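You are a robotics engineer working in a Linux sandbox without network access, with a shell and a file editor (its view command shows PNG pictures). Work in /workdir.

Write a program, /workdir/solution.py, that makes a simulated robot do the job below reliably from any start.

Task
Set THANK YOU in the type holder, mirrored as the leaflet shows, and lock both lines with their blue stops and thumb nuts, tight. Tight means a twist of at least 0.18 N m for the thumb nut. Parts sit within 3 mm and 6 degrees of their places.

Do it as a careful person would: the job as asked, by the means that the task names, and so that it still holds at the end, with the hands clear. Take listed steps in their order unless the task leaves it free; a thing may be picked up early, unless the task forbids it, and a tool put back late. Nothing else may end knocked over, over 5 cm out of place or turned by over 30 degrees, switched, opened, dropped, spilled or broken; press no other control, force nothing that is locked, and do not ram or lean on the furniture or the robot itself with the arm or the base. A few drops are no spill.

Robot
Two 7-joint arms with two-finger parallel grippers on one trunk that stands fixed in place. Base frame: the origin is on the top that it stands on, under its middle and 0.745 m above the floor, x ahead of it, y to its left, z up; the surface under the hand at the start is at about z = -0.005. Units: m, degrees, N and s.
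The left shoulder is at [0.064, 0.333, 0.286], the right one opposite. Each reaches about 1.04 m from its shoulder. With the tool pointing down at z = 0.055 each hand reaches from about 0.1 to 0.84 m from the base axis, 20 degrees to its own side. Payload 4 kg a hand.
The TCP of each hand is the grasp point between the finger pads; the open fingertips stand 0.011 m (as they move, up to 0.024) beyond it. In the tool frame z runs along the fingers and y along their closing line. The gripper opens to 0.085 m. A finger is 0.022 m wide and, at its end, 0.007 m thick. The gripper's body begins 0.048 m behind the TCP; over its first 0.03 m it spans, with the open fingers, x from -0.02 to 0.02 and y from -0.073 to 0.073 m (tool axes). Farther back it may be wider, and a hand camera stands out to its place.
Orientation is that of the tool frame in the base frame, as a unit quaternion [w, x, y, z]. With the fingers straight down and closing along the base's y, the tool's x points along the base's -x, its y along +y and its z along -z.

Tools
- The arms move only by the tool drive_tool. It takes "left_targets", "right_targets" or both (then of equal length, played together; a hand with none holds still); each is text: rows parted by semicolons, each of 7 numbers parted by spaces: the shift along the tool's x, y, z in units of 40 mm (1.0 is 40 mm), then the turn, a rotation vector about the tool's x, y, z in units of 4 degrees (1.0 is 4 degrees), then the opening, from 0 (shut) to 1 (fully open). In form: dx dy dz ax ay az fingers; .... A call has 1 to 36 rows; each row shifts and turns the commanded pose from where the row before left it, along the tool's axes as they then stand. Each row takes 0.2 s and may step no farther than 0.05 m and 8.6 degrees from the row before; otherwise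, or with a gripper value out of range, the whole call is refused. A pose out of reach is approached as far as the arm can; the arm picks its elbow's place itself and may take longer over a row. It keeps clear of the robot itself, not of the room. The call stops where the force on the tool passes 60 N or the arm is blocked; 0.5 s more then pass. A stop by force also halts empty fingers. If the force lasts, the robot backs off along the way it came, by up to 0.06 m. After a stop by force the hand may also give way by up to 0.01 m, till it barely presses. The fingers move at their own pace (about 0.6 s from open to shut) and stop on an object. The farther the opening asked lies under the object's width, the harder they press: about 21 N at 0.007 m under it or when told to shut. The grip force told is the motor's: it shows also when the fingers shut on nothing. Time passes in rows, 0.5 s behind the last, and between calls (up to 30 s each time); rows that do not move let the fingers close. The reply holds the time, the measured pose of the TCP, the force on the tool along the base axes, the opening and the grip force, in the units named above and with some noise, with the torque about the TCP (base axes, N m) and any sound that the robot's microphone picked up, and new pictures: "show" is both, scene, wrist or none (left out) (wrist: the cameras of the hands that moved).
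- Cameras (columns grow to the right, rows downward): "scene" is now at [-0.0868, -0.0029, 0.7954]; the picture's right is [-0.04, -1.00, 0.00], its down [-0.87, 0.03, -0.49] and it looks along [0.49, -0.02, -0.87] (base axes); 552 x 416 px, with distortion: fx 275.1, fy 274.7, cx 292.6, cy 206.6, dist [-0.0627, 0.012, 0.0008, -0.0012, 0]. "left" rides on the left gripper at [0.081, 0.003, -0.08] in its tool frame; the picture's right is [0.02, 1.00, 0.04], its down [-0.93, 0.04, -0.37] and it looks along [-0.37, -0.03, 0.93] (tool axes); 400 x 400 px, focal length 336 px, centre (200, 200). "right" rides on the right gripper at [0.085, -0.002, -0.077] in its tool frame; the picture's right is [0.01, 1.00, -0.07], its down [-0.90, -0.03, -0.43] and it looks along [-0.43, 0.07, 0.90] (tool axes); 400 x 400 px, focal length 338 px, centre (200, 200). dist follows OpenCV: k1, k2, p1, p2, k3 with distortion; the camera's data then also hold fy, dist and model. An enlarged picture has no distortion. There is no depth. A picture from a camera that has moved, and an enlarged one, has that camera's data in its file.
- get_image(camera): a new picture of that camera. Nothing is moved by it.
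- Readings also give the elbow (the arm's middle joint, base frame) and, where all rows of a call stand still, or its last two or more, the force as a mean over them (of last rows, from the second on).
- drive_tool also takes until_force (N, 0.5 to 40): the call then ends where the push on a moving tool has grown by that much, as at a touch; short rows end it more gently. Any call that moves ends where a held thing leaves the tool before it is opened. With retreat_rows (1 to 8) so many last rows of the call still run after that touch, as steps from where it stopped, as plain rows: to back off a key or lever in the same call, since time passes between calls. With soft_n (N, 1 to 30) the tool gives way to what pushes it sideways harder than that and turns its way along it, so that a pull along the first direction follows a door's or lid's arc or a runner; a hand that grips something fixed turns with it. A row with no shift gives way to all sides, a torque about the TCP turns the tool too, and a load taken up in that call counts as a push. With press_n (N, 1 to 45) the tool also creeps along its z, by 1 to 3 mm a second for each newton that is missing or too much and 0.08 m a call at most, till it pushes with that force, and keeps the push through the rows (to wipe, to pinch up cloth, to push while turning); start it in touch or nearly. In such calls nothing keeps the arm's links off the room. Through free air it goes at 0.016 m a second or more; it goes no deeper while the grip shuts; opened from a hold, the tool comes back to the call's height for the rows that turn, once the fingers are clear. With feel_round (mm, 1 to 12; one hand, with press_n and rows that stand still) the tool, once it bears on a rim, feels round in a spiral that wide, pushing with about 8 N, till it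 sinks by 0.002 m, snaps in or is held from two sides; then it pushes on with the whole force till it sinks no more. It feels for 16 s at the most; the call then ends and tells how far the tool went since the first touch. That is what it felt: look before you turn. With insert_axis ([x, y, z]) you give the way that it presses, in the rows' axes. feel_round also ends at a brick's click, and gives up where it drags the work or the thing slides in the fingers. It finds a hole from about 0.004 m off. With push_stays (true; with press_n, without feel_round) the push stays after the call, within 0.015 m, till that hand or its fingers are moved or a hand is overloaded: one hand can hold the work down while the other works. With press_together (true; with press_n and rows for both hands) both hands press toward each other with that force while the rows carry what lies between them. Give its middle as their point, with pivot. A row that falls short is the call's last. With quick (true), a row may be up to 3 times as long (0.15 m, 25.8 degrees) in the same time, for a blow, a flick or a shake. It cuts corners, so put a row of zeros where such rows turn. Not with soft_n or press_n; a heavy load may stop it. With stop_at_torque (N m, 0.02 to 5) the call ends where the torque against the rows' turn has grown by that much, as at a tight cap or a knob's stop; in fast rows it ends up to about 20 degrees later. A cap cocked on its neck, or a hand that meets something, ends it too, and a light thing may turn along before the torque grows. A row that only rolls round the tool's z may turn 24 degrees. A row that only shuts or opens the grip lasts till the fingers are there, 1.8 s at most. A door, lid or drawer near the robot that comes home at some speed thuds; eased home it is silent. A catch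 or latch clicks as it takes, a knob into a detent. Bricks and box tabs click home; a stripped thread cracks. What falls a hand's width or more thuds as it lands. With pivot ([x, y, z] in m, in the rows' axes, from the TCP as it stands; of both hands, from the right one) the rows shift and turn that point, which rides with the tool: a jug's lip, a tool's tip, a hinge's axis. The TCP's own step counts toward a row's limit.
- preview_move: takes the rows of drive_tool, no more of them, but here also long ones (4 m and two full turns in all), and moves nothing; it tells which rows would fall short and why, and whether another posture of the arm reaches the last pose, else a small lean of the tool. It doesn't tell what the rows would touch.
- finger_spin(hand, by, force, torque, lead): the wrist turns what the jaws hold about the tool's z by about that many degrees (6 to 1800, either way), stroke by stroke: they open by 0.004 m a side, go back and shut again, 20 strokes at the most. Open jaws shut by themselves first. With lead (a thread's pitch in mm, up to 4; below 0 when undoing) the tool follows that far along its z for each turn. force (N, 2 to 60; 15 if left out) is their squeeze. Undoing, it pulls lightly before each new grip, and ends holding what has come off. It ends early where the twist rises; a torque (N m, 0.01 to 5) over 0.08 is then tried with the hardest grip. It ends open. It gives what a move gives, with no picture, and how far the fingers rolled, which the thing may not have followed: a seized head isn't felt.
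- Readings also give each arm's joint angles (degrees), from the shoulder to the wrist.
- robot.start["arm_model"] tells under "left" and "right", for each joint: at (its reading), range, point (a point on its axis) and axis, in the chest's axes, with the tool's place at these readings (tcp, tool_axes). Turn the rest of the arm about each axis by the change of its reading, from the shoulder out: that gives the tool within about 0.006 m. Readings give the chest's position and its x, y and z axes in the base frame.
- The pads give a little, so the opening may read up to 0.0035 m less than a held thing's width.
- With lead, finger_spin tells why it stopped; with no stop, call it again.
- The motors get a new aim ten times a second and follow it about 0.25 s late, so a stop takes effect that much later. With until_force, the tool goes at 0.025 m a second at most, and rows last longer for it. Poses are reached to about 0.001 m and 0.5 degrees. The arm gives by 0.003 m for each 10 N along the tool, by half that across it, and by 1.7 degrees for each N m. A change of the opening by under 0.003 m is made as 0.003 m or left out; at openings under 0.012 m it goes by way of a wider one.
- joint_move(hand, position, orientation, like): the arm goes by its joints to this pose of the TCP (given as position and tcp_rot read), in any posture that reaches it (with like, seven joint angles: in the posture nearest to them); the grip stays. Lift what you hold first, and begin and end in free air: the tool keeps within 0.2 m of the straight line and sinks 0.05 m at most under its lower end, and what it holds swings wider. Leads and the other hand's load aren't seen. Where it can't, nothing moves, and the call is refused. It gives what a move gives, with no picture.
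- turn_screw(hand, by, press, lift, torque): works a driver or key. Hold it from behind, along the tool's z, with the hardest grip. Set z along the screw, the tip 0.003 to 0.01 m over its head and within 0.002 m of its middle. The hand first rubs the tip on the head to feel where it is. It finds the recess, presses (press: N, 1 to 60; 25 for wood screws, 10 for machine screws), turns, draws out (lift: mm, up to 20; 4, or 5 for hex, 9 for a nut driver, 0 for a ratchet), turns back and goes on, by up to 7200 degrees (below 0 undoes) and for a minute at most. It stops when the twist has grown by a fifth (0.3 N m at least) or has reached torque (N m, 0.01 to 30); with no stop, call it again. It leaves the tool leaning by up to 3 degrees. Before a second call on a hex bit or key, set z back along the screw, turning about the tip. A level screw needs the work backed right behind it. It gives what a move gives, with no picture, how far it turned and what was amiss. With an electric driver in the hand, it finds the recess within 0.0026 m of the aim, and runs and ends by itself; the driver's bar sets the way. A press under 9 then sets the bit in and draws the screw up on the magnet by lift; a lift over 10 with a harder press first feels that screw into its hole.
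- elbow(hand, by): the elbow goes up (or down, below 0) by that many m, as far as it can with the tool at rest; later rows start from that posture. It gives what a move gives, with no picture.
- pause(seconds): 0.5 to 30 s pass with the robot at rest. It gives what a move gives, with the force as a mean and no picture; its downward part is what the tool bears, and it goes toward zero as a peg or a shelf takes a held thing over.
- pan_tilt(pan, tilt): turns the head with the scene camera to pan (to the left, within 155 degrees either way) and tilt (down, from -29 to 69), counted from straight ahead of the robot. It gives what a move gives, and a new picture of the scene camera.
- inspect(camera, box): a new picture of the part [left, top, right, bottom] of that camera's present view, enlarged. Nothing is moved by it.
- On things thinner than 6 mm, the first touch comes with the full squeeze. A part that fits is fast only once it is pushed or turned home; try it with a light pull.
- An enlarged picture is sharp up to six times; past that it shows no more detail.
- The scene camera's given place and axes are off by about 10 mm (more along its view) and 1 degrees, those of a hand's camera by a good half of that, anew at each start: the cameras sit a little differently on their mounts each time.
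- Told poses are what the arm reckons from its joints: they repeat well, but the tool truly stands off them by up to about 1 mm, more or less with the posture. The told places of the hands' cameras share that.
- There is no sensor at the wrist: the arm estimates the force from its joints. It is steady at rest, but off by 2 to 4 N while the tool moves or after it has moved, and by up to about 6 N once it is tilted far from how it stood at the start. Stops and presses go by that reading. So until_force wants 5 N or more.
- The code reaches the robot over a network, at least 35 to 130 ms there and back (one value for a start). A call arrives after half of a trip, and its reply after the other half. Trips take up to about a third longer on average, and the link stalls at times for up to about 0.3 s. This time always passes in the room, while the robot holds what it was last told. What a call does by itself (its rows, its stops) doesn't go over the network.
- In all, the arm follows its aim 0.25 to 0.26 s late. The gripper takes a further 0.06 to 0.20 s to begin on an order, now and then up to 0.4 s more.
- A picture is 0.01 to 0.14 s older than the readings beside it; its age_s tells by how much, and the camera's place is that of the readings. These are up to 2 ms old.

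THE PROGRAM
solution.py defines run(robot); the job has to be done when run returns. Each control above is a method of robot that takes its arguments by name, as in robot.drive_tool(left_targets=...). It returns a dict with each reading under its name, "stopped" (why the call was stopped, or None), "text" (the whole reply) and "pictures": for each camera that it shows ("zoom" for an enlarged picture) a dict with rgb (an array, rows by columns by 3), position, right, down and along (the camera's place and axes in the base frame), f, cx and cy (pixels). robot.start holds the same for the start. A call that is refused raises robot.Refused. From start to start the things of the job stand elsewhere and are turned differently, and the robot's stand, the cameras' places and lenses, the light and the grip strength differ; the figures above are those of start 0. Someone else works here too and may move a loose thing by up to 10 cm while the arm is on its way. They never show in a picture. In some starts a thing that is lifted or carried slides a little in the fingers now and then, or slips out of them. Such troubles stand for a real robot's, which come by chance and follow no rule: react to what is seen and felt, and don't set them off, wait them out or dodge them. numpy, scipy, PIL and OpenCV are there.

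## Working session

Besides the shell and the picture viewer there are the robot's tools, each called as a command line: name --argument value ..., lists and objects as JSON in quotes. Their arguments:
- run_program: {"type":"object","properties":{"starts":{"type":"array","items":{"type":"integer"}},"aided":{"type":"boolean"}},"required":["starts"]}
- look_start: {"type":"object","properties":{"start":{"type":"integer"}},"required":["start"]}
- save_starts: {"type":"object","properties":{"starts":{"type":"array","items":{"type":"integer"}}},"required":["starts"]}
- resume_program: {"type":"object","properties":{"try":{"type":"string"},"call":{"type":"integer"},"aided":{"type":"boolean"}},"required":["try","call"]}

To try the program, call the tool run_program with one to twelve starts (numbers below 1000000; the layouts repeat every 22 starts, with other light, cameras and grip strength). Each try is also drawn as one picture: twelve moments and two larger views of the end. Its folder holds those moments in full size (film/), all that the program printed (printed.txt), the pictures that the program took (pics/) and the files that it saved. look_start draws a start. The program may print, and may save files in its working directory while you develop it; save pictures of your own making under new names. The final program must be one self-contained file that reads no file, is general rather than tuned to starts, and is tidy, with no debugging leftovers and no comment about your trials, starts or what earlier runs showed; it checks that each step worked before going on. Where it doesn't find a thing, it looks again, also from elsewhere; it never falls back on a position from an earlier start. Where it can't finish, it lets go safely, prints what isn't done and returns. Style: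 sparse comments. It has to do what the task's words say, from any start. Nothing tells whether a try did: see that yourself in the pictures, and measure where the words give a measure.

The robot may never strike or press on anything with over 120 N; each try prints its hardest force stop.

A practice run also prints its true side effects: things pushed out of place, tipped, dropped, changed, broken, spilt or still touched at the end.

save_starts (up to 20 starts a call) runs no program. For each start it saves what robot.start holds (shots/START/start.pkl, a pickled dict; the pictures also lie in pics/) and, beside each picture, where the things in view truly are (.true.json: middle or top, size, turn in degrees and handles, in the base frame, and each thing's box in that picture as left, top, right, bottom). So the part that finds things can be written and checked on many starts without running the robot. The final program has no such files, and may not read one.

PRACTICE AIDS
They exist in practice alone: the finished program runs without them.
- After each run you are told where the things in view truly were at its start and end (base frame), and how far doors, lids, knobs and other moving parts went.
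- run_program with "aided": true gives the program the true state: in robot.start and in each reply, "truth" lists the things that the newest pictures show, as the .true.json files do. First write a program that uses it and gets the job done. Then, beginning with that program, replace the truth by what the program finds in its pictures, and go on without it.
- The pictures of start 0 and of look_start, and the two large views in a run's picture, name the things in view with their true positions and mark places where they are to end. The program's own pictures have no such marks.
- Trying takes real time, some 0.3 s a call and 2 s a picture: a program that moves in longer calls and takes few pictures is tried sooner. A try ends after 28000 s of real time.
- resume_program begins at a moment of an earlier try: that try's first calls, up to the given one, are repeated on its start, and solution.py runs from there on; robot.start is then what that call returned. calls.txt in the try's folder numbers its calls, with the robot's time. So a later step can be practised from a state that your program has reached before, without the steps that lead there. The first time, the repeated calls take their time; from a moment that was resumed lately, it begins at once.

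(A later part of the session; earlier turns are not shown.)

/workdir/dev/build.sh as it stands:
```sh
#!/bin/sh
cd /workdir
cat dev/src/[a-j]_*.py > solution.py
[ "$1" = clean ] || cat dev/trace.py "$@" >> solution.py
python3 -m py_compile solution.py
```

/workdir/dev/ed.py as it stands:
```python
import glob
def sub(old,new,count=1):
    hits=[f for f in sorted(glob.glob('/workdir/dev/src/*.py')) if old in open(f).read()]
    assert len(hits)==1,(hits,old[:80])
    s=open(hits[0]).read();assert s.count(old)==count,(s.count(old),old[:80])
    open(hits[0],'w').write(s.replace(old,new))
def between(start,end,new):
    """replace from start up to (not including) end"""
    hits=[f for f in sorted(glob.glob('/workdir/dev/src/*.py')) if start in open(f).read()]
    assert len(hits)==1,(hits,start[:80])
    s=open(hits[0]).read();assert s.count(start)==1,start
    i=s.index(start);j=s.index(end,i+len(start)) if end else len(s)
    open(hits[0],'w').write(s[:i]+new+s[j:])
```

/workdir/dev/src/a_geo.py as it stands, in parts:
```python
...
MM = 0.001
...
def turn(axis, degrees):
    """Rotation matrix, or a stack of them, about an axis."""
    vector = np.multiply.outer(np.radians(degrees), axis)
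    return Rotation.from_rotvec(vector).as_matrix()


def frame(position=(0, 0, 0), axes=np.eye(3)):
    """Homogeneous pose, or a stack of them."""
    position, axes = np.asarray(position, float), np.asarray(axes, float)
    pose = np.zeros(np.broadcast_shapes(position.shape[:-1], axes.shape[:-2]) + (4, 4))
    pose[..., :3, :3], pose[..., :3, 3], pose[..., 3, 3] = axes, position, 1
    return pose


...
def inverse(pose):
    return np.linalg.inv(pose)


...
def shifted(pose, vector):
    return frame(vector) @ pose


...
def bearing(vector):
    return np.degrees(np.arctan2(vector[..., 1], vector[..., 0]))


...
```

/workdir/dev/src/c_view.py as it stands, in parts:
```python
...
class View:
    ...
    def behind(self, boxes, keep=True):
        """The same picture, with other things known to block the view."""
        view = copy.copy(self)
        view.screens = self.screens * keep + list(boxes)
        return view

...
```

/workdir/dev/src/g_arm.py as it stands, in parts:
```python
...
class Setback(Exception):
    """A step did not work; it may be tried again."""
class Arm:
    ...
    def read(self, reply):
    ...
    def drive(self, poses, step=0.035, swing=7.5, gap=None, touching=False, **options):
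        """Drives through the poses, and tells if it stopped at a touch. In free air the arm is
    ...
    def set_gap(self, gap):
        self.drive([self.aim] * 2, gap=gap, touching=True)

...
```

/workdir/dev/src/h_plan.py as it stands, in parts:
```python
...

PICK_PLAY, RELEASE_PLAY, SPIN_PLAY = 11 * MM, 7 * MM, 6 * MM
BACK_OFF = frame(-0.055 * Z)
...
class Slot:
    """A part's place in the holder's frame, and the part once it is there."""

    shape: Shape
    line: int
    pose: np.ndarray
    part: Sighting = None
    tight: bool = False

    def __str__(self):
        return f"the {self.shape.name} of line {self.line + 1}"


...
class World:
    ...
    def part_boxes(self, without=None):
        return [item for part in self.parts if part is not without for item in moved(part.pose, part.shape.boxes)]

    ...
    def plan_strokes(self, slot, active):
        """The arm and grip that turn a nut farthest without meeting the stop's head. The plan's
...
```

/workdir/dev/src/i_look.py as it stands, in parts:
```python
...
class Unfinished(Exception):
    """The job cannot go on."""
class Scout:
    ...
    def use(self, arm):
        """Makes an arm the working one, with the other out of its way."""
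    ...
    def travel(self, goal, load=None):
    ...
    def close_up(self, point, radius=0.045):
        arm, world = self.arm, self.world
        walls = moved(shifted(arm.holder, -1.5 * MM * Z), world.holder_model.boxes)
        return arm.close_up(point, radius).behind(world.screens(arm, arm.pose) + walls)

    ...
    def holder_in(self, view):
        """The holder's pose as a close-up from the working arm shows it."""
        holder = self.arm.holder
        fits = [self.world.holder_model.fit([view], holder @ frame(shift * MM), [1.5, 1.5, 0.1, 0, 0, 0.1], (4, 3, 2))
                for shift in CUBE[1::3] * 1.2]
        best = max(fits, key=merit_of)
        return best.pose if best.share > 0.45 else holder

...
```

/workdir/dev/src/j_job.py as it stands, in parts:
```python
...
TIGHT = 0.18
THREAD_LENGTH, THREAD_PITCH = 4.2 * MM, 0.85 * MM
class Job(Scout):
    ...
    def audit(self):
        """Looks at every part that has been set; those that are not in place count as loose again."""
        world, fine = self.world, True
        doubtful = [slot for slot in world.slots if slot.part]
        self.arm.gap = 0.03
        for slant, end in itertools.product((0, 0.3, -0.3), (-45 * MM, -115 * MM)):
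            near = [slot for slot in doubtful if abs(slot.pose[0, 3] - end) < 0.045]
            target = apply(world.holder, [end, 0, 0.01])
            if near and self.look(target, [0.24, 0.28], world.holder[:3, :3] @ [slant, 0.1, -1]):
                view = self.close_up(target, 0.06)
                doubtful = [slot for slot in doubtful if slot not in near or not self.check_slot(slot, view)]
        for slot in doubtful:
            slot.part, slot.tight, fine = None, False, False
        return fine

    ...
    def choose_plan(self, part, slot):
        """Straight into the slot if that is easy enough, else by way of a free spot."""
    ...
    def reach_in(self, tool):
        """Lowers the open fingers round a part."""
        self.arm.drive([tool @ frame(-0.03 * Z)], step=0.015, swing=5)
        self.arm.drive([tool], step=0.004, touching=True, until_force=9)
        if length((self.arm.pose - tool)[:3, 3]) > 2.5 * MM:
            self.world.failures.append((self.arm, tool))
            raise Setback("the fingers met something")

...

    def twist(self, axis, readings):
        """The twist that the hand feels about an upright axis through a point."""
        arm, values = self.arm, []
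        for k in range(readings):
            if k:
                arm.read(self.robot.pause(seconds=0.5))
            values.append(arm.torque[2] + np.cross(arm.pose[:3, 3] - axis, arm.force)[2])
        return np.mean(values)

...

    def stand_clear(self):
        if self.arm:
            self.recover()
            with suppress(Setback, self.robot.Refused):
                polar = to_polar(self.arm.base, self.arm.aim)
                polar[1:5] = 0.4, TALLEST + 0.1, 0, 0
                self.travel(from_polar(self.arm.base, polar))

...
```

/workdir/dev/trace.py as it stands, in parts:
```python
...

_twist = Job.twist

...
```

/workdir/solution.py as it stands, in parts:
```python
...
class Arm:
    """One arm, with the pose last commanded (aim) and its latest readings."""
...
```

```bash
cd /workdir && cat > dev/e.py <<'E'
from ed import *
between('''    def twist(self, axis''','''    def stand_clear''','''    def load(self, axis, readings):
        """The level force that the hand feels, and its twist about an upright axis through a point."""
        arm, values = self.arm, []
        for k in range(readings):
            if k:
                arm.read(self.robot.pause(seconds=0.5))
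            values.append([*arm.force[:2], arm.torque[2] + np.cross(arm.pose[:3, 3] - axis, arm.force)[2]])
        return np.mean(values, 0)

    def stroke(self, nut, plan, start, end, readings=1):
        """Grips a nut and turns it. The load that is let go with it is the load that it bore."""
        def arc(first, last, sink):
            shares = np.linspace(0, 1, int(abs(last - first) / 8) + 2)
            return frame(-sink * np.outer(shares, Z), turn(Z, first + shares * (last - first)))[1:]

        arm = self.arm
        now = bearing((inverse(nut) @ arm.aim @ inverse(plan.grip))[:, 0])
        arm.drive(nut @ arc(now, start, 0) @ plan.grip, swing=8.4)
        arm.set_gap(plan.width - SQUEEZE)
        if abs(arm.opening - plan.width) > 3.5 * MM:
            raise Setback("the nut is not between the fingers")
        way = nut @ arc(start, end, THREAD_PITCH * (start - end) / 360) @ plan.grip
        arm.drive([*way, way[-1], way[-1]], swing=8.4, touching=True)
        loaded = self.load(nut[:3, 3], readings)
        arm.set_gap(plan.width + SPIN_PLAY)
        return loaded - self.load(nut[:3, 3], readings)

    def tighten(self, slot):
        """Runs a nut down in short strokes, till it bears the twist that counts as tight."""
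        plan = self.world.plan_strokes(slot, self.arm)
        if not plan:
            raise Unfinished(f"no hand can turn {slot}")
        self.use(plan.arm)
        arm, (start, end) = self.arm, plan.goal
        arm.gap = plan.width + SPIN_PLAY
        self.travel(arm.holder @ slot.pose @ plan.grip @ frame(-0.03 * Z))
        nut = self.holder_in(self.close_up(slot.part.place).behind(self.world.part_boxes())) @ slot.pose
        self.reach_in(nut @ plan.grip)
        thread, twists = 360 * THREAD_LENGTH / THREAD_PITCH, [0, 0]
        for _ in range(int(1.6 * thread / (start - end))):
            *push, twist = self.stroke(nut, plan, start, end)
            nut = shifted(nut, [*np.clip(push, -6, 6) * 0.05 * MM, 0])
            slot.turned += start - end
            twists.append(twist)
            if np.mean(twists[-3:]) > 0.5 * TIGHT and slot.turned > 0.7 * thread:
                trials = [self.stroke(nut, plan, angle / 2, -angle / 2, 4)[2] for angle in (9, 12, 15)]
                slot.tight = max(trials) > TIGHT + 0.02
                if slot.tight:
                    break
        arm.drive([arm.aim @ BACK_OFF], step=0.012)
        return slot.tight

''')
sub('''    tight: bool = False
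''','''    turned: float = 0.0
    tight: bool = False
''')
sub('''PICK_PLAY, RELEASE_PLAY, SPIN_PLAY = 11 * MM, 7 * MM, 6 * MM''','''PICK_PLAY, RELEASE_PLAY, SPIN_PLAY, SQUEEZE = 11 * MM, 7 * MM, 6 * MM, 30 * MM''')
sub('''slot.part, slot.tight, fine = None, False, False''','''slot.part, slot.turned, slot.tight, fine = None, 0, False, False''')
E
python3 dev/e.py; sed -i 's/Job.twist/Job.load/g' dev/trace.py; dev/build.sh
```

```text
(no output)
```

run_program --starts '[3,8,13,21]'

```text
start 3: the program ran to its end; ended at 2854 s after 1753 calls; force stops 0; side effects: th nut0 is still touched; picture: runs/021_start3/film.png
truly, at the start (base frame, m): letter t type middle [0.283, -0.558, 0.007], turned -127.0 degrees; letter h type middle [0.542, -0.598, 0.015], turned -28.0 degrees; letter a type middle [0.341, -0.506, 0.007], turned -82.0 degrees; letter n type middle [0.3, -0.481, 0.007], turned 180.0 degrees; letter k type middle [0.642, -0.434, 0.007], turned 97.0 degrees; letter y type middle [0.549, -0.39, 0.007], turned 66.0 degrees; letter o type middle [0.593, -0.493, 0.007], turned -46.0 degrees; letter u type middle [0.492, -0.49, 0.007], turned -114.0 degrees; short spacing block middle [0.236, -0.371, 0.005], turned -120.0 degrees; end stop middle [0.25, -0.513, 0.005], turned -79.0 degrees; long spacing block middle [0.276, -0.401, 0.005], turned -105.0 degrees; end stop middle [0.397, -0.269, 0.005], turned -29.0 degrees; thumb nut middle [0.402, -0.531, 0.002], turned -38.0 degrees; thumb nut middle [0.272, -0.228, 0.002], turned -14.0 degrees; leaflet middle [0.567, -0.191, 0.127], turned -36.0 degrees; type board middle [0.549, -0.637, 0.0], turned -27.0 degrees
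truly, at the end (base frame, m): letter n type middle [0.422, -0.388, 0.018], turned 142.0 degrees; letter k type middle [0.41, -0.378, 0.018], turned -38.0 degrees; end stop middle [0.369, -0.403, 0.016], turned -38.0 degrees; long spacing block middle [0.435, -0.455, 0.016], turned -39.0 degrees; end stop middle [0.387, -0.359, 0.016], turned -39.0 degrees; thumb nut middle [0.318, -0.027, 0.368], turned 101.0 degrees; thumb nut middle [0.378, -0.352, 0.021], turned 46.0 degrees; leaflet middle [0.567, -0.191, 0.127], turned -36.0 degrees
Stopped because no hand can get to the place of the nut of line 2. Not done: the nut of line 2 is not set; the nut of line 2 is not tight.

start 8: the program ran to its end; ended at 2570 s after 1536 calls; force stops 0; side effects: none; picture: runs/021_start8/film.png
truly, at the start (base frame, m): letter t type middle [0.71, 0.248, 0.003], turned -17.0 degrees; letter h type middle [0.796, 0.244, 0.003], turned 103.0 degrees; letter a type middle [0.738, 0.285, 0.003], turned 43.0 degrees; letter n type middle [0.434, 0.06, 0.003], turned 108.0 degrees; letter k type middle [0.543, 0.424, 0.011], turned 41.0 degrees; letter y type middle [0.75, 0.499, 0.003], turned 62.0 degrees; letter o type middle [0.569, 0.166, 0.003], turned 174.0 degrees; letter u type middle [0.604, 0.395, 0.011], turned 15.0 degrees; end stop middle [0.424, -0.069, 0.0], turned 144.0 degrees; long spacing block middle [0.292, 0.155, 0.0], turned 120.0 degrees; end stop middle [0.507, 0.009, 0.0], turned -167.0 degrees; thumb nut middle [0.32, 0.231, -0.003], turned -122.0 degrees; thumb nut middle [0.509, 0.129, -0.003], turned 83.0 degrees; leaflet middle [0.328, 0.442, 0.115], turned 53.0 degrees; type board middle [0.63, 0.388, -0.005],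 turned 4.0 degrees
truly, at the end (base frame, m): letter t type middle [0.47, 0.277, 0.015], turned 42.0 degrees; letter h type middle [0.458, 0.266, 0.015], turned -138.0 degrees; letter a type middle [0.445, 0.254, 0.015], turned 41.0 degrees; letter n type middle [0.43, 0.242, 0.015], turned -138.0 degrees; letter k type middle [0.418, 0.231, 0.015], turned 42.0 degrees; letter y type middle [0.489, 0.229, 0.015], turned 42.0 degrees; letter o type middle [0.476, 0.216, 0.015], turned -138.0 degrees; letter u type middle [0.462, 0.204, 0.015], turned 42.0 degrees; short spacing block middle [0.48, 0.286, 0.013], turned 42.0 degrees; end stop middle [0.438, 0.182, 0.013], turned 41.0 degrees; long spacing block middle [0.506, 0.243, 0.013], turned -138.0 degrees; end stop middle [0.393, 0.209, 0.013], turned 41.0 degrees; thumb nut middle [0.429, 0.174, 0.017], turned -13.0 degrees; thumb nut middle [0.384, 0.201, 0.017], turned -162.0 degrees
THANK YOU is set and both lines are locked.

start 13: the program ran to its end; ended at 2713 s after 1325 calls; force stops 0; side effects: none; picture: runs/021_start13/film.png
truly, at the start (base frame, m): letter t type middle [0.51, -0.749, 0.003], turned -127.0 degrees; letter h type middle [0.458, -0.398, 0.003], turned 118.0 degrees; letter a type middle [0.284, -0.406, 0.003], turned 128.0 degrees; letter n type middle [0.495, -0.6, 0.011], turned 150.0 degrees; letter k type middle [0.345, -0.507, 0.003], turned -60.0 degrees; letter y type middle [0.596, -0.579, 0.003], turned 169.0 degrees; letter o type middle [0.505, -0.465, 0.003], turned 3.0 degrees; letter u type middle [0.38, -0.716, 0.003], turned -152.0 degrees; short spacing block middle [0.323, -0.542, 0.001], turned 136.0 degrees; end stop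 middle [0.371, -0.164, 0.001], turned 61.0 degrees; long spacing block middle [0.29, -0.251, 0.001], turned -67.0 degrees; thumb nut middle [0.303, -0.482, -0.002], turned -159.0 degrees; type board middle [0.484, -0.591, -0.004], turned -45.0 degrees; leaflet middle [0.594, -0.293, 0.115], turned -45.0 degrees
truly, at the end (base frame, m): letter t type middle [0.397, -0.408, 0.015], turned -49.0 degrees; letter h type middle [0.387, -0.396, 0.015], turned 132.0 degrees; letter a type middle [0.376, -0.383, 0.015], turned -48.0 degrees; letter n type middle [0.364, -0.37, 0.015], turned 132.0 degrees; letter k type middle [0.353, -0.357, 0.015], turned -47.0 degrees; letter y type middle [0.35, -0.427, 0.015], turned -49.0 degrees; letter o type middle [0.339, -0.413, 0.015], turned -49.0 degrees; letter u type middle [0.327, -0.4, 0.015], turned -49.0 degrees; short spacing block middle [0.406, -0.417, 0.013], turned 131.0 degrees; end stop middle [0.306, -0.376, 0.013], turned -49.0 degrees; long spacing block middle [0.365, -0.443, 0.013], turned -49.0 degrees; end stop middle [0.332, -0.333, 0.013], turned -49.0 degrees; thumb nut middle [0.298, -0.367, 0.017], turned -58.0 degrees; thumb nut middle [0.324, -0.325, 0.017], turned -73.0 degrees; leaflet middle [0.594, -0.293, 0.115], turned -45.0 degrees; type board middle [0.484, -0.591, -0.004], turned -45.0 degrees
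Stopped because the nut of line 2 could not be tightened. Not done: the nut of line 2 is not tight.

start 21: the program ran to its end; ended at 535 s after 171 calls; force stops 0; side effects: none; picture: runs/021_start21/film.png
truly, at the start (base frame, m): letter t type middle [0.642, 0.508, 0.016], turned 75.0 degrees; letter h type middle [0.733, 0.376, 0.008], turned -72.0 degrees; letter a type middle [0.616, 0.237, 0.008], turned 122.0 degrees; letter n type middle [0.359, 0.103, 0.008], turned -114.0 degrees; letter k type middle [0.656, 0.261, 0.008], turned 166.0 degrees; letter y type middle [0.403, 0.371, 0.008], turned -34.0 degrees; letter o type middle [0.705, 0.457, 0.016], turned -61.0 degrees; letter u type middle [0.464, 0.167, 0.008], turned 117.0 degrees; short spacing block middle [0.346, -0.026, 0.006], turned 94.0 degrees; end stop middle [0.407, -0.022, 0.006], turned 103.0 degrees; long spacing block middle [0.516, 0.169, 0.006], turned 141.0 degrees; end stop middle [0.291, 0.258, 0.006], turned 144.0 degrees; thumb nut middle [0.345, 0.336, 0.002], turned -125.0 degrees; thumb nut middle [0.322, 0.155, 0.002], turned -160.0 degrees; leaflet middle [0.331, 0.532, 0.134], turned 50.0 degrees; type board middle [0.632, 0.436, 0.001], turned 48.0 degrees
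truly, at the end (base frame, m): letter t type middle [0.642, 0.508, 0.016], turned 75.0 degrees; letter h type middle [0.733, 0.376, 0.008], turned -72.0 degrees; letter a type middle [0.616, 0.237, 0.008], turned 122.0 degrees; letter n type middle [0.359, 0.103, 0.008], turned -114.0 degrees; letter k type middle [0.656, 0.261, 0.008], turned 166.0 degrees; letter y type middle [0.403, 0.371, 0.008], turned -34.0 degrees; letter o type middle [0.705, 0.457, 0.016], turned -61.0 degrees; letter u type middle [0.464, 0.167, 0.008], turned 117.0 degrees; short spacing block middle [0.502, 0.189, 0.006], turned -113.0 degrees; end stop middle [0.407, -0.022, 0.006], turned 103.0 degrees; long spacing block middle [0.517, 0.169, 0.006], turned 140.0 degrees; end stop middle [0.291, 0.258, 0.006], turned 144.0 degrees; thumb nut middle [0.345, 0.336, 0.002], turned -125.0 degrees; thumb nut middle [0.322, 0.155, 0.002], turned -160.0 degrees; leaflet middle [0.331, 0.532, 0.134], turned 50.0 degrees
Stopped because the short spacing block of line 1 could not be set. Not done: the short spacing block of line 1 is not set; the long spacing block of line 2 is not set; the T of line 1 is not set; the H of line 1 is not set; the A of line 1 is not set; the N of line 1 is not set; the K of line 1 is not set; the Y of line 2 is not set; the O of line 2 is not set; the U of line 2 is not set; the stop of line 1 is not set; the stop of line 2 is not set; the nut of line 1 is not set; the nut of line 2 is not set; the nut of line 1 is not tight; the nut of line 2 is not tight.
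```

```bash
cd /workdir && cat > dev/sum.sh <<'E'
#!/bin/bash
# anomalies of the last run of each start
for s in "$@"; do d=$(ls -d /workdir/runs/*_start$s | tail -1); echo "== $s $(grep -o 'calibrate = [0-9.]*' $d/log.txt | head -1) $(tail -1 $d/log.txt | cut -c1-24)"
grep -E '!!|False|STOPPED|REFUSED|TEXT|-> table|choose_plan.*None|Error|search_holder' $d/log.txt | grep -vE '< advance|put_down|until_force|has grown by|a touch|< survey|< approach !!.*(clear way|stopped|short)' | sed 's/  */ /g; s/spacing block//g; s/ of line//g; s/(the readings.*//' | cut -c1-${W:-130} | head -${N:-14}; done
E
cat > dev/tw.sh <<'E'
#!/bin/bash
for s in "$@"; do d=$(ls -d /workdir/runs/*_start$s | tail -1); echo "== $s"
grep -E ' stroke | tighten\(' $d/log.txt | head -${N:-90} | awk '/tighten/{printf "\n T: ";next} {split($0,a,"= ");split(a[2],b," ");printf "%s%.0f ", ($0~/.4.\] =/)?"*":"", b[1]*100}'; echo; done
E
chmod +x dev/*.sh; dev/sum.sh 3 8 13 21; N=130 dev/tw.sh 3 8 13; grep ' stroke ' runs/021_start8/log.txt | sed -n '1,3p;24,32p' | cut -c15-150; grep -m2 STOPPED runs/021_start8/log.txt
```

```text
== 3 calibrate = 0.9176 [1753   2854s] cpu 238.6
[ 53 98s] choose_plan(the short  1) = <plan right c48 grip[-0. -8.1 22.1] lean20 -> table [ 0.497 -0.346 0.005]> (2.2s)
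[ 83 155s] lower(pose[ 469.2 -425.6 43.5]h-38.2l3.1, 0, False) = True at pose[ 467.6 -424.9 43.9]h-38.4l3.4 F[-0.9 1.8 0.8] open20
[ 102 191s] lower(pose[ 438.3 -458.1 43.2]h-38.3l19.0, 0, False) = True at pose[ 438.8 -458.5 44. ]h-38.7l19.0 F[0.5 0.6 0.8] open
[ 115 210s] STOPPED drive_tool stopped in row 5 (right hand): the held thing left the tool; the commanded pose is now the measured
[ 115 210s] < pick !! Setback stopped in row 5 (right hand): the held thing left the tool; the commanded pose is now the measured 
[ 124 228s] choose_plan(the T 1) = <plan right c68 grip[24. 0. 13.9] lean60 -> table [ 0.377 -0.606 0.007]> (1.8s)
[ 154 294s] lower(pose[ 453.3 -412.5 39.6]h-38.1l0.3, 0, False) = True at pose[ 454. -413.2 41.5]h-38.1l0.3 F[-0.7 0.9 0.4] open20
[ 174 326s] lower(pose[ 442. -403.8 41.6]h-38.2l0.2, 0, False) = True at pose[ 442.1 -403.9 42.5]h-38.3l0.6 F[ 0.4 -0.2 0.1] open2
[ 193 360s] lower(pose[ 430.5 -394.1 41. ]h-38.2l0.1, 0, False) = True at pose[ 430.5 -394.6 42.2]h-37.8l0.3 F[0.5 0.8 1.4] open20
[ 212 392s] lower(pose[ 416.6 -382.8 41.5]h-38.2l0.1, 0, False) = True at pose[ 416.3 -383.3 42.2]h-38.4l0.1 F[-1.5 0.3 3.7] open2
[ 231 428s] lower(pose[ 404.4 -373.2 42.1]h-38.1l0.4, 0, False) = True at pose[ 404.4 -373.4 43. ]h-38.1l0.6 F[-0.8 -0.8 -1.4] ope
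[ 250 463s] lower(pose[ 413.4 -438.2 41.7]h-38.2l0.4, 0, False) = True at pose[ 413.2 -438.2 42.8]h-38.4l0.4 F[ 0.5 -1.6 2.4] open
[ 270 495s] lower(pose[ 400.6 -427.6 40.7]h-38.2l1.1, 0, False) = True at pose[ 400.2 -427.7 41.8]h-38.2l0.9 F[1.3 0.6 1. ] open20
[ 290 533s] lower(pose[ 387. -416.8 40.7]h-38.2l1.2, 0, False) = True at pose[ 386.6 -416.9 41.9]h-37.8l1.0 F[ 0.5 -0.8 1.4] open2
== 8 calibrate = 1.008 [1536   2570s] cpu 229.1
[ 80 150s] lower(pose[481.9 286.7 40. ]h41.7l2.8, 0, False) = True at pose[481.3 286.4 42. ]h41.5l2.6 F[1.7 0.1 1.3] open21.6 
[ 98 184s] lower(pose[504.3 241.5 38.4]h41.7l0.7, 0, False) = True at pose[504.5 241.9 40.2]h41.8l0.8 F[ 3.4 -2.2 4.2] open21.6 
[ 116 217s] lower(pose[464.7 271.6 39.5]h41.7l0.1, 0, False) = True at pose[464.3 271.1 39.9]h41.5l0.4 F[1.7 1.7 2.5] open21.6 
[ 134 254s] lower(pose[450.3 258.9 39.9]h41.7l9.9, 0, False) = True at pose[451.7 259.3 40.8]h41.4l10.0 F[1.1 0.6 4. ] open21.6 
[ 152 287s] lower(pose[441.1 250.2 39.5]h41.7l0.9, 0, False) = True at pose[441.7 250.9 40.4]h41.7l0.9 F[-0.1 1.1 1.1] open21.6 
[ 170 326s] lower(pose[427. 238.2 39.6]h41.7l0.3, 0, False) = True at pose[427.6 238.3 40.7]h41.5l0.5 F[1.3 0.9 0.7] open21.6 
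[ 188 359s] lower(pose[413.2 226.1 37.9]h41.7l0.2, 0, False) = True at pose[413.6 225.9 39.1]h41.6l0.2 F[1. 0.2 1.7] open21.6 
[ 206 394s] STOPPED drive_tool stopped in row 16 (left hand): the force on the tool changed by as much as was asked; the commanded
[ 206 394s] lower(pose[484.7 223.6 38.5]h41.8l0.0, 0, False) = False at pose[484.9 224. 44.7]h41.7l0.5 F[2.3 0.8 0.3] open22.0 
[ 211 402s] lower(pose[483.7 222.8 38.6]h41.8l0.1, 0, False) = True at pose[484. 223.4 39.4]h41.7l0.5 F[0.7 2. 0.5] open21.6 
[ 229 437s] lower(pose[470.5 211. 39.6]h41.8l0.8, 0, False) = True at pose[470.8 211.3 40.1]h41.9l1.0 F[1.6 0. 1.4] open21.6 
[ 247 471s] lower(pose[457.4 199.6 39.6]h41.7l1.5, 0, False) = True at pose[457.6 199.3 40.7]h41.3l1.5 F[2.8 1.9 0.8] open21.6 
[ 268 511s] STOPPED drive_tool stopped in row 19 (left hand): the force on the tool changed by as much as was asked; the commanded
[ 284 541s] STOPPED drive_tool stopped in row 19 (left hand): the force on the tool changed by as much as was asked; the commanded
== 13 calibrate = 0.974 [1325   2713s] cpu 233.9
[ 71 140s] lower(pose[ 406.6 -417.9 40.5]h-48.4l0.3, 0, False) = True at pose[ 406.4 -417.9 42.4]h-48.2l0.4 F[ 0. -0.1 0.8] open20
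[ 89 172s] STOPPED drive_tool stopped in row 17 (right hand): the force on the tool changed by as much as was asked; the commanded
[ 89 172s] lower(pose[ 365.8 -443.8 40.5]h-48.3l9.7, 0, False) = True at pose[ 366.5 -444.2 41.1]h-48.7l9.7 F[ 0.5 -0.3 1.4] open2
[ 108 204s] lower(pose[ 391.4 -401.3 38.4]h-48.4l0.0, 0, False) = True at pose[ 391.5 -401.2 39.1]h-48.0l0.1 F[ 0.8 -0.5 0.6] open
[ 126 233s] lower(pose[ 382.2 -390.7 37.5]h-48.3l0.1, 0, False) = True at pose[ 382.9 -391. 38.2]h-48.3l0.3 F[ 0.5 -0.4 0.6] open2
[ 131 239s] choose_plan(the A 1) = <plan right c28 grip[ 0. 0.6 22.6] lean10 -> table [ 0.289 -0.047 0.003]> (2.3s)
[ 161 298s] lower(pose[ 370.6 -376.7 39. ]h-48.3l0.1, 0, False) = True at pose[ 370.5 -377.1 41.2]h-48.2l0.1 F[-1.4 -0.3 -0.4] ope
[ 179 328s] lower(pose[ 359.2 -364.2 38.2]h-48.3l0.1, 0, False) = True at pose[ 359.5 -364.3 39.9]h-48.2l0.2 F[ 0.1 -2. 0.1] open2
[ 197 356s] lower(pose[ 348.3 -351.7 37.7]h-48.3l0.1, 0, False) = True at pose[ 348.2 -351.7 40.4]h-48.4l0.3 F[-1.4 -2.4 -0.1] ope
[ 215 390s] STOPPED drive_tool stopped in row 17 (right hand): the force on the tool changed by as much as was asked; the commande
[ 215 390s] lower(pose[ 345.1 -421.5 38.2]h131.5l0.0, 0, False) = True at pose[ 345.4 -421.8 39.4]h131.3l0.2 F[ 1.1 -0.5 0.5] open
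[ 233 423s] lower(pose[ 333.3 -407.2 37.9]h-48.3l0.1, 0, False) = True at pose[ 333.9 -407.5 40. ]h-48.5l0.1 F[ 0.9 -0.1 -0.4] ope
[ 252 458s] lower(pose[ 321.3 -393.5 39.1]h-48.3l0.2, 0, False) = True at pose[ 321.8 -394.3 39.7]h-48.0l0.3 F[ 1.3 0.7 -1.6] open
[ 275 497s] choose_plan(the stop 2) = <plan right c43 grip[-0. -2.2 16.4] lean10 -> table [ 0.289 -0.047 0.002]> (1.5s)
== 21 calibrate = 0.94 [ 171    535s] cpu 287.4
[ 65 123s] STOPPED drive_tool stopped in row 17 (left hand): the held thing left the tool; the commanded pose is now the measured 
[ 65 123s] travel(pose[449.4 330.6 92.5]h46.4l0.0, arr(14, 4)) !! Setback stopped in row 17 (left hand): the held thing left the t
[ 65 123s] < set_in !! Setback stopped in row 17 (left hand): the held thing left the tool; the commanded pose is now the measured
[ 67 125s] search_holder(., [0.4559 0.2598 0. ])
[ 69 126s] < search_holder = [<short  [423. 268.3 24.3] yaw136.4 tilt7 s0.97 m43>] (1.2s)
[ 74 136s] search_holder(., [0.423 0.2683 0.0243])
[ 77 141s] < search_holder = [<short  [419. 266.4 24.2] yaw136.8 tilt6 s0.87 m34>] (4.5s)
[ 82 157s] search_holder(., [0.419 0.2664 0.0242])
[ 84 159s] < search_holder = [<short  [419.8 267.3 25.7] yaw136.3 tilt81 s0.75 m29>] (2.2s)
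[ 84 159s] choose_plan(the short  1) = <plan left c53 grip[ 0. 16.4 19.6] lean40 -> table [ 0.267 -0.067 0.006]> (11.1s)
[ 89 184s] search_holder(., [0.4198 0.2673 0.0257])
[ 91 187s] < search_holder = [<short  [422.8 268.4 24.4] yaw136.5 tilt7 s0.97 m43>] (1.3s)
[ 96 200s] search_holder(., [0.4228 0.2684 0.0244])
[ 98 203s] < search_holder = [<short  [419.2 266.8 23. ] yaw136.1 tilt0 s0.76 m32>] (2.2s)
== 3

 T: 0 0 0 0 0 0 0 0 0 0 0 0 0 0 0 0 0 0 0 0 0 0 0 0 0 0 0 0 0 0 0 0 0 0 0 0 
 T: 0 0 0 0 0 0 0 0 0 0 0 *0 *0 *0 0 *0 *0 *0 0 *0 *0 *0 0 *0 *0 *0 0 *0 *0 *0 0 *0 *0 *0 0 0 0 0 0 0 0 0 0 0 *0 *0 *0 0 *0 *0 *0 0 *0 *0 *0 0 *0 *0 *0 0 *0 *0 *0 0 0 0 0 0 *0 *0 *0 0 *0 *0 *0 
 T: 0 0 0 *0 *0 *0 0 *0 *0 *0 0 *0 *0 *0 0 *0 
== 8

 T: 0 0 0 0 0 0 0 0 0 0 0 0 0 0 0 0 0 0 0 0 0 0 0 0 0 0 0 0 0 0 0 0 *0 *0 *0 0 *0 *0 *0 0 *0 *0 *0 0 *0 *0 *0 0 *0 *0 *0 
 T: 0 0 0 0 0 0 0 0 0 0 0 0 0 0 0 0 0 0 0 0 0 0 0 0 0 0 0 0 0 0 0 0 0 0 0 0 
 T: 0 0 0 0 0 *0 *0 *0 0 0 0 0 0 0 *0 *0 *0 0 0 0 0 0 0 0 0 0 0 0 0 0 0 0 *0 *0 *0 0 *0 *0 *0 0 
== 13

 T: 0 0 0 0 0 0 0 0 0 0 0 0 0 0 0 0 0 0 0 0 0 0 0 0 0 0 0 0 0 0 0 0 *0 *0 *0 0 0 0 0 *0 *0 *0 
 T: 0 0 0 0 0 0 *0 *0 *0 0 *0 *0 *0 0 0 0 0 0 0 *0 *0 *0 
 T: 0 0 0 0 0 0 0 0 0 0 0 0 0 0 0 0 0 0 0 0 0 0 0 0 0 0 0 0 0 0 0 0 0 
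 T: 0 0 0 0 0 0 0 0 0 0 0 0 0 0 0 0 0 0 0 0 0 0 0 0 0 0 0 0 0 
   stroke ['39', '-39'] = [ 1.2    -0.1    -0.0287] z38.5 dF[ 1.2  0.1 -2.2] dT[ 0.2  -0.29 -0.03] c[385.  201.   17.4]
   stroke ['39', '-39'] = [0.1    2.7    0.0799] z38.6 dF[ 0.2 -2.7 -1.8] dT[-0.15  0.24  0.09] c[385.1 201.   17.4]
   stroke ['39', '-39'] = [-0.9    -1.5     0.0643] z38.7 dF[-1.   1.4 -2.4] dT[0.07 0.06 0.06] c[385.1 201.2  17.4]
   stroke ['39', '-39'] = [2.6   1.3   0.058] z38.7 dF[ 2.7 -1.2  0.3] dT[-0.39 -0.07  0.06] c[384.4 201.   17.4]
   stroke ['39', '-39'] = [ 2.4    -3.2     0.0719] z38.3 dF[2.2 3.3 0.4] dT[-0.04  0.08  0.06] c[384.6 201.   17.4]
   stroke ['39', '-39'] = [-1.4    -1.9    -0.0449] z38.0 dF[-1.5  1.8  0.2] dT[ 0.46 -0.26 -0.05] c[384.7 200.9  17.4]
   stroke ['39', '-39'] = [ 1.      0.3    -0.0208] z39.2 dF[ 1.  -0.3 -0.2] dT[ 0.17  0.05 -0.02] c[384.6 200.8  17.4]
   stroke ['39', '-39'] = [-0.1     0.3     0.0291] z38.4 dF[-0.1 -0.3 -0.4] dT[ 0.22 -0.02  0.03] c[384.7 200.8  17.4]
   stroke ['39', '-39'] = [-0.1    -0.2     0.0609] z38.2 dF[-0.1  0.2 -0.3] dT[-0.2  -0.01  0.06] c[384.7 200.8  17.4]
   stroke ['39', '-39'] = [ 1.2    -0.2    -0.0891] z38.3 dF[ 1.2  0.3 -2.4] dT[-0.05 -0.19 -0.09] c[384.7 200.8  17.4]
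   stroke ['39', '-39'] = [0.7    2.     0.2542] z38.1 dF[ 0.8 -2.  -0.8] dT[0.14 0.21 0.26] c[384.7 200.8  17.4]
   stroke ['39', '-39'] = [-0.8     0.3     0.2086] z38.1 dF[-0.8 -0.3 -1.2] dT[0.18 0.07 0.21] c[384.8 200.9  17.4]
[ 206    394s]       STOPPED drive_tool stopped in row 16 (left hand): the force on the tool changed by as much as was asked; the commanded pose now lies on the row's line, as far along as the tool got
[ 268    511s]       STOPPED drive_tool stopped in row 19 (left hand): the force on the tool changed by as much as was asked; the commanded pose now lies on the row's line, as far along as the tool got
```

```bash
cd /workdir && cat > dev/sum.sh <<'E'
#!/bin/bash
# anomalies of the last run of each start
for s in "$@"; do d=$(ls -d /workdir/runs/*_start$s | tail -1); echo "== $s $(grep -o 'calibrate = [0-9.]*' $d/log.txt | head -1) $(tail -1 $d/log.txt | cut -c1-24)"
grep -E '!!|= False|SLOT.*False|REFUSED|TEXT|-> table|choose_plan.*None|Error|< search_holder|< read_letter' $d/log.txt | grep -vE '< advance|put_down =|< survey|< set_in !!|< pick !!.*met some|< approach !!.*(clear way|stopped|short)|< audit' | sed -E 's/  */ /g; s/ spacing block//g; s/ of line//g; s/\(the readings.*//; s/; the commanded.*//; s/(lower|travel|reach_in)\([^=!]*/\1 /; s/ at pose.*//; s/stopped in row [0-9]* \(.* hand\): //; s/Setback //; s/grip\[[^]]*\] //; s/ [0-9]*s\]/]/; s/\([0-9.]*s\)//' | cut -c1-${W:-110} | tail -n +${S:-1} | head -${N:-12}; done
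E
cat > dev/tw.py <<'E'
import re,sys,glob,os
for s in sys.argv[1:]:
    o='== '+s;n=0
    for l in open(sorted(glob.glob(f'/workdir/runs/*_start{s}'))[-1]+'/log.txt'):
        if ' tighten(' in l: o+='\nT:'
        m=re.search(r' stroke \[(.*?)\] = \[(.*?)\]',l)
        if m and n<int(os.environ.get('N',120)): n+=1;o+=' '+('*' if m[1].count(',')>1 else '')+str(round(float(m[2].split()[-1])*100))
    print(o)
E
N=100 python3 dev/tw.py 3 8 13; dev/sum.sh 3 8 13
```

```text
== 3
T: 5 3 -4 0 9 1 -6 10 -3 -8 2 -7 3 -2 4 -12 7 4 0 -11 -5 2 -7 -4 -2 8 -7 -10 0 4 2 -14 24 6 -4 13
T: 13 -5 -16 3 -6 12 -1 -6 9 15 23 *4 *-3 *-3 16 *5 *-8 *-10 19 *-4 *-2 *-10 7 *-2 *-4 *-15 7 *5 *9 *5 19 *0 *-4 *-12 -3 2 -6 6 15 3 3 5 19 12 *-4 *-7 *0 17 *-5 *-11 *-4 2 *10 *4 *-5 16 *5 *3 *0 9 *-5 *2 *0 -9
T:
== 8
T: -3 8 6 -3 1 2 -2 -2 -1 1 -3 3 -3 -9 -2 1 -3 -3 -1 14 -2 -2 -2 6 7 -4 -2 3 6 -9 25 21 *9 *2 *-4 19 *16 *8 *14 27 *12 *-6 *-1 3 *5 *8 *0 35 *28 *6 *4
T: 2 0 -3 -1 -3 0 6 -3 -5 1 -2 0 6 -3 -7 5 -1 0 -2 -2 7 -1 8 -15 18 -18 -31 -10 -14 -6 -17 -14 -2 -9 -21 10
T: -20 -5 18 -6 17 *-11 *-9 *-14 -13 -16 11 0 12
T:
== 13
T: -4 -4 6 2 -2 0 -16 5 -6 -2 -1 -1 25 -2 -11 13 3 -2 0 1 -3 2 0 -4 -3 -6 -3 -2 0 11 10 11 *-9 *7 *-6 3 8 14 7 *-3 *-6 *-2
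T: 17 6 2 8 13 8 *4 *4 *7 10 *1 *2 *5 5 7 2 10 0 18 *31 *4 *-5
T: -12 -14 4 1 5 -1 -1 -5 -14 5 2 0 -4 -4 4 1 -3 -2 -5 -1 -11 -2 -3 -3 -2 10 6 2 6 -1 2 -10 4
T: 2 4 -4
T:
T:
== 3 calibrate = 0.9176 [1753   2854s] cpu 238.6
[ 53] choose_plan(the short 1) = <plan right c48 lean20 -> table [ 0.497 -0.346 0.005]> 
[ 115] < pick !! the held thing left the tool
[ 124] < read_letter = <T [ 296.5 -543.4 3.5] yaw-129.3 tilt90 s0.93 m80> 
[ 124] choose_plan(the T 1) = <plan right c68 lean60 -> table [ 0.377 -0.606 0.007]> 
[ 297] SLOT the U 2 view297 False [-2.02 0.1 ] dz0.0 a0.3 s0.86
[ 299] SLOT the U 2 view299 False [-2.19 0.25] dz0.0 a0.2 s0.89
[ 333] lower = False
[ 338] lower = False
[ 343] lower = False
[ 348] lower = False
[ 353] lower = False
[ 363] < recover = False 
== 8 calibrate = 1.008 [1536   2570s] cpu 229.1
[ 206] lower = False
[ 304] lower = False
[ 309] lower = False
[ 623] < pick !! the nut is not between the fingers
[ 629] < approach !! the nut is not as it was
[ 801] < tighten = False 
[1100] < tighten = False 
== 13 calibrate = 0.974 [1325   2713s] cpu 233.9
[ 131] choose_plan(the A 1) = <plan right c28 lean10 -> table [ 0.289 -0.047 0.003]> 
[ 275] choose_plan(the stop 2) = <plan right c43 lean10 -> table [ 0.289 -0.047 0.002]> 
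[ 303] lower = False
[ 541] < tighten = False 
[ 701] lower = False
[ 706] lower = False
[ 714] SLOT the nut 2 view714 False [-2.03 -0.16] dz0.0 a0.1 s0.67
[ 722] < pick !! the held thing left the tool
[ 728] < search_holder = [<nut [ 298.7 -368.7 16.1] yaw36.0 tilt0 s0.77 m63>] 
[ 736] < pick !! the held thing left the tool
[ 740] < search_holder = [<nut [ 297.9 -367.9 16.1] yaw42.0 tilt0 s0.84 m71>] 
[ 748] < pick !! the held thing left the tool
```

```bash
cd /workdir && cut -c1-150 runs/016_start0/printed.txt | head -18; sed -n '/^def run/,$p' runs/017_start0/solution.py | tail -12; cut -c1-330 runs/017_start0/printed.txt | head -12; sed -n '/def set_gap/,+4p' runs/016_start0/solution.py
```

```text
True
2 0.12 0.09 0.1 0.11 d -0.01 [ 4. -1.  0.] 2.0 [(90.0, [0.015, 0.027])]
3 0.08 0.09 0.1 0.16 d -0.06 [4. 1. 1.] 3.0 [(90.0, [0.015, 0.027])]
4 0.21 0.21 0.25 0.29 d -0.04 [ 4. -2.  0.] 3.7 [(90.0, [0.015, 0.027])]
6 0.28 0.2 0.33 0.2 d 0.13 [ 4. -1. -0.] 5.7 [(90.0, [0.015, 0.027])]
8 0.17 0.1 0.41 0.17 d 0.24 [5. 1. 1.] 7.6 [(90.0, [0.015, 0.027])]
10 0.11 0.09 0.51 0.22 d 0.29 [ 5. -0.  0.] 9.3 [(89.0, [0.015, 0.027])]
10 0.05 0.08 0.42 0.24 d 0.18 [ 5. -2.  1.] 9.2 [(89.0, [0.015, 0.027])]
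15 0.23 0.22 0.29 0.04 d 0.25 [ 2. -1.  1.] 14.0 [(89.0, [0.015, 0.027])]
20 0.16 0.18 0.2 -0.01 d 0.21 [ 3. -2. -0.] 19.9 [(89.0, [0.015, 0.027])]
30 0.1 0.06 0.32 0.21 d 0.11 [ 2. -3.  1.] 29.9 [(89.0, [0.015, 0.027])]
45 0.18 0.06 0.23 0.01 d 0.22 [ 2. -2.  2.] 44.3 [(89.0, [0.015, 0.027])]
45 0.1 0.1 0.48 0.23 d 0.25 [ 1. -2.  1.] 44.4 [(89.0, [0.015, 0.027])]
45 0.02 0.02 0.15 -0.01 d 0.16 [ 0. -3.  1.] 44.4 [(89.0, [0.015, 0.027])]
45 0.21 0.21 0.3 0.13 d 0.17 [ 2. -4. -1.] 44.4 [(89.0, [0.015, 0.027])]
    a.robot=type('R',(),dict(drive_tool=staticmethod(dt),inspect=staticmethod(robot.inspect)))


    z=28.7;a.gap=0.031
    for i,(by,f,tq,lead) in enumerate(((20,15,0.1,0.8),(20,15,0.22,0.8),(20,40,0.3,0.8),(20,40,0.3,0),(30,60,0.4,0.8),(30,60,0.5,0.8),(30,60,0.7,0.8),(30,60,1.0,0.8),(30,60,2,0.8))):
        a.gap=0.033;a.drive([hp(-116.,-24.5,z,18)],swing=8,touching=True)
        r=a.read(robot.finger_spin(hand='left',by=by,force=f,torque=tq,**(dict(lead=lead) if lead else {})));a.aim=a.pose
        print(by,f,tq,r['time_s'],r['stopped'],[l for l in r['text'].split('\n') if not l.startswith(('left_','right_','chest','head','time'))]);st(a,round(bearing((inverse(H)@a.pose)[:3,0]),1))
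        T=[t for t in robot.get_image(camera='left')['truth'] if t['name']=='thumb nut' and t['centre'][2]>0.01]
        print([(t['yaw'],t['foot_top_z']) for t in T])
    print([k for k in r if not k.startswith(('left_','right_'))])
    a.drive([shifted(a.aim,0.06*Z)])
True
20 15 0.1 373.1 the twist at the wrist rose to the torque asked for ['fingers rolled: 1.0', 'strokes: 2', 'stopped: the twist at the wrist rose to the torque asked for']
15.5 [-115.1  -24.1   28.2] F [-0.8 -0.8  0.4] M [ 0.06 -0.06  0.21] gap 37.7
[(89.0, [0.015, 0.027])]
20 15 0.22 386.0 the twist at the wrist rose to the torque asked for ['fingers rolled: 2.0', 'strokes: 2', 'stopped: the twist at the wrist rose to the torque asked for']
11.9 [-116.6  -24.6   28.4] F [-1.6 -0.7 -0.3] M [ 0.02 -0.2   0.13] gap 37.7
[(88.0, [0.015, 0.027])]
20 40 0.3 392.5 None ['fingers rolled: 20.0', 'strokes: 1']
-2.1 [-116.2  -23.8   28.3] F [-3.  -1.6  0. ] M [ 0.15 -0.53  0.07] gap 37.4
[(88.0, [0.015, 0.027])]
20 40 0.3 398.9 None ['fingers rolled: 20.0', 'strokes: 1']
-1.7 [-115.7  -24.4   28.7] F [-2.6 -0.4 -0.6] M [-0.1  -0.3   0.21] gap 37.7
    def set_gap(self, gap, touching=False):
        self.drive([self.aim] * 3, gap=gap, touching=touching)

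    def raise_elbow(self, tool):
        """Goes by the joints to a pose, in the posture that the plans reckon with."""
```

```bash
cd /workdir && cat > dev/exp.py <<'E'

def run(robot):
    import pickle
    arm=Arm(robot,'left');out=[];home=arm.aim
    def rec(tag): out.append((tag,*arm.force,*arm.torque))
    def rest(n,tag):
        for _ in range(n): arm.read(robot.pause(seconds=.5));rec(tag)
    def rot(a,sw=8.4,still=0): 
        g=arm.aim@frame(axes=turn(Z,a));arm.drive([g]*(1+still),swing=sw,touching=True);rec(f'rot{a}')
    rest(6,'p')
    for a in (78,-78,78,-78,10,-10,10,-10,2,2,2,-2,-2,.5,.5,-.5):
        rot(a);rest(3,'p');arm.set_gap(.03 if arm.gap>.035 else .04);rec('gap');rest(2,'p')
    for _ in range(5): arm.read(robot.pause(seconds=5));rec('long')
    for _ in range(5): arm.drive([arm.aim]*10,touching=True);rec('still')
    pickle.dump(out,open('o.pkl','wb'))
    open('t.txt','w').write(robot.pause(seconds=2)['text'])
E
cat dev/src/[a-j]_*.py dev/exp.py > solution.py
```

```text
(no output)
```

run_program --starts '[17,39]'

```text
start 17: the program ran to its end; ended at 183 s after 129 calls; force stops 0; side effects: none; picture: runs/022_start17/film.png
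truly, at the start (base frame, m): 
truly, at the end (base frame, m):

start 39: the program ran to its end; ended at 178 s after 129 calls; force stops 0; side effects: none; picture: runs/022_start39/film.png
truly, at the start (base frame, m): letter t type middle [0.189, -0.336, 0.003], turned -146.0 degrees; letter h type middle [0.253, -0.484, 0.003], turned -168.0 degrees; letter a type middle [0.458, -0.386, 0.003], turned 84.0 degrees; letter n type middle [0.486, -0.477, 0.003], turned 27.0 degrees; letter k type middle [0.416, -0.339, 0.003], turned -126.0 degrees; letter y type middle [0.218, -0.517, 0.003], turned -63.0 degrees; letter o type middle [0.368, -0.703, 0.003], turned -56.0 degrees; letter u type middle [0.334, -0.602, 0.003], turned -106.0 degrees; short spacing block middle [0.301, -0.544, 0.001], turned 121.0 degrees; end stop middle [0.096, -0.176, 0.001], turned 175.0 degrees; long spacing block middle [0.035, -0.22, 0.001], turned -28.0 degrees; end stop middle [0.1, -0.411, 0.001], turned -135.0 degrees; thumb nut middle [0.356, -0.305, -0.003], turned -155.0 degrees; thumb nut middle [0.228, -0.564, -0.003], turned -145.0 degrees; leaflet middle [0.539, -0.259, 0.115], turned -48.0 degrees
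truly, at the end (base frame, m): letter t type middle [0.189, -0.336, 0.003], turned -146.0 degrees; letter h type middle [0.253, -0.484, 0.003], turned -168.0 degrees; letter a type middle [0.458, -0.386, 0.003], turned 84.0 degrees; letter n type middle [0.486, -0.477, 0.003], turned 27.0 degrees; letter k type middle [0.416, -0.339, 0.003], turned -126.0 degrees; letter y type middle [0.218, -0.517, 0.003], turned -63.0 degrees; letter o type middle [0.368, -0.703, 0.003], turned -56.0 degrees; letter u type middle [0.334, -0.602, 0.003], turned -106.0 degrees; short spacing block middle [0.301, -0.544, 0.001], turned 121.0 degrees; end stop middle [0.096, -0.176, 0.001], turned 175.0 degrees; long spacing block middle [0.035, -0.22, 0.001], turned -28.0 degrees; end stop middle [0.1, -0.411, 0.001], turned -135.0 degrees; thumb nut middle [0.356, -0.305, -0.003], turned -155.0 degrees; thumb nut middle [0.228, -0.564, -0.003], turned -145.0 degrees; leaflet middle [0.539, -0.259, 0.115], turned -48.0 degrees
```

```bash
cd /workdir && python3 - <<'E'
import pickle,glob
for s in (17,39):
    d=sorted(glob.glob(f'runs/*_start{s}'))[-1];o=pickle.load(open(d+'/o.pkl','rb'))
    print(' '.join((f'| {r[0]}:' if r[0].startswith('rot') else {'p':'','gap':'g','long':'L','still':'S'}[r[0]])+str(round(r[-1]*100)) for r in o))
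print(' '.join((f'|' if r[0].startswith('rot') else '')+str(round(r[-2]*100)) for r in o[:50]))
print([l for l in open(d+'/t.txt') if 'right' not in l and 'chest' not in l])
E
```

```text
10 12 11 11 11 11 | rot78:15 12 11 11 g13 12 11 | rot-78:11 12 10 11 g11 10 11 | rot78:11 11 11 11 g9 11 11 | rot-78:12 10 12 11 g12 12 12 | rot10:1 3 0 0 g0 2 0 | rot-10:1 1 1 3 g10 9 10 | rot10:4 4 3 3 g4 5 6 | rot-10:0 0 1 0 g0 0 1 | rot2:8 8 9 8 g9 7 9 | rot2:0 0 0 -2 g-1 -2 -2 | rot2:4 5 4 3 g4 3 4 | rot-2:6 4 4 3 g4 5 5 | rot-2:9 11 11 10 g9 12 9 | rot0.5:3 2 2 2 g2 2 2 | rot0.5:10 11 11 9 g9 10 10 | rot-0.5:-3 -4 -4 -3 g-3 -3 -4 L-3 L-4 L-1 L-2 L-4 S-4 S-2 S-4 S-3 S-3
-1 1 -1 0 1 1 | rot78:0 2 -2 0 g-10 -10 -10 | rot-78:0 -7 -6 -7 g-5 -6 -6 | rot78:6 5 2 4 g3 3 3 | rot-78:-3 -4 -3 -3 g-2 -3 -2 | rot10:1 2 1 2 g1 0 2 | rot-10:9 9 9 9 g10 11 8 | rot10:-5 -4 -5 -3 g-4 -4 -4 | rot-10:1 -1 1 0 g-1 0 -1 | rot2:-6 -7 -7 -7 g-6 -8 -7 | rot2:4 1 2 4 g4 4 1 | rot2:-7 -8 -9 -7 g-6 -7 -8 | rot-2:-4 -4 -4 -6 g-5 -6 -5 | rot-2:-1 0 1 3 g0 0 -1 | rot0.5:1 0 1 1 g-1 2 -1 | rot0.5:-5 -4 -3 -5 g-6 -4 -4 | rot-0.5:-4 -3 -4 -5 g-7 -7 -4 L-5 L-5 L-6 L-5 L-8 S-5 S-8 S-5 S-6 S-6
0 1 0 1 1 -1 |-19 -17 -17 -19 -21 -20 -22 |-20 -17 -18 -16 -19 -20 -19 |5 5 4 2 4 4 4 |-21 -21 -22 -23 -22 -21 -23 |-4 -4 -6 -5 -3 -6 -6 |-16 -16 -15 -15 -14 -16 -17 |-3 -3
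['time_s: 178.2\n', 'left_position: [0.3762, -0.0027, 0.2773]\n', 'left_tcp_rot: [0.0, 0.021, 1.0, 0.001]\n', 'left_wrist_force: [0.1, 0.0, 0.2]\n', 'left_mean force: [0.16, -0.06, 0.2]\n', 'left_ft_torque: [-0.13, -0.06, -0.04]\n', 'left_opening: 0.0396\n', 'left_grip_force: 0.0\n', 'left_joint angles: [10.3, 34.8, -62.6, 83.1, 30.9, 80.7, 108.9]\n', 'left_elbow: [0.2928, 0.2969, 0.635]\n', 'head pan, tilt: [-42.7, 55.7]']
```

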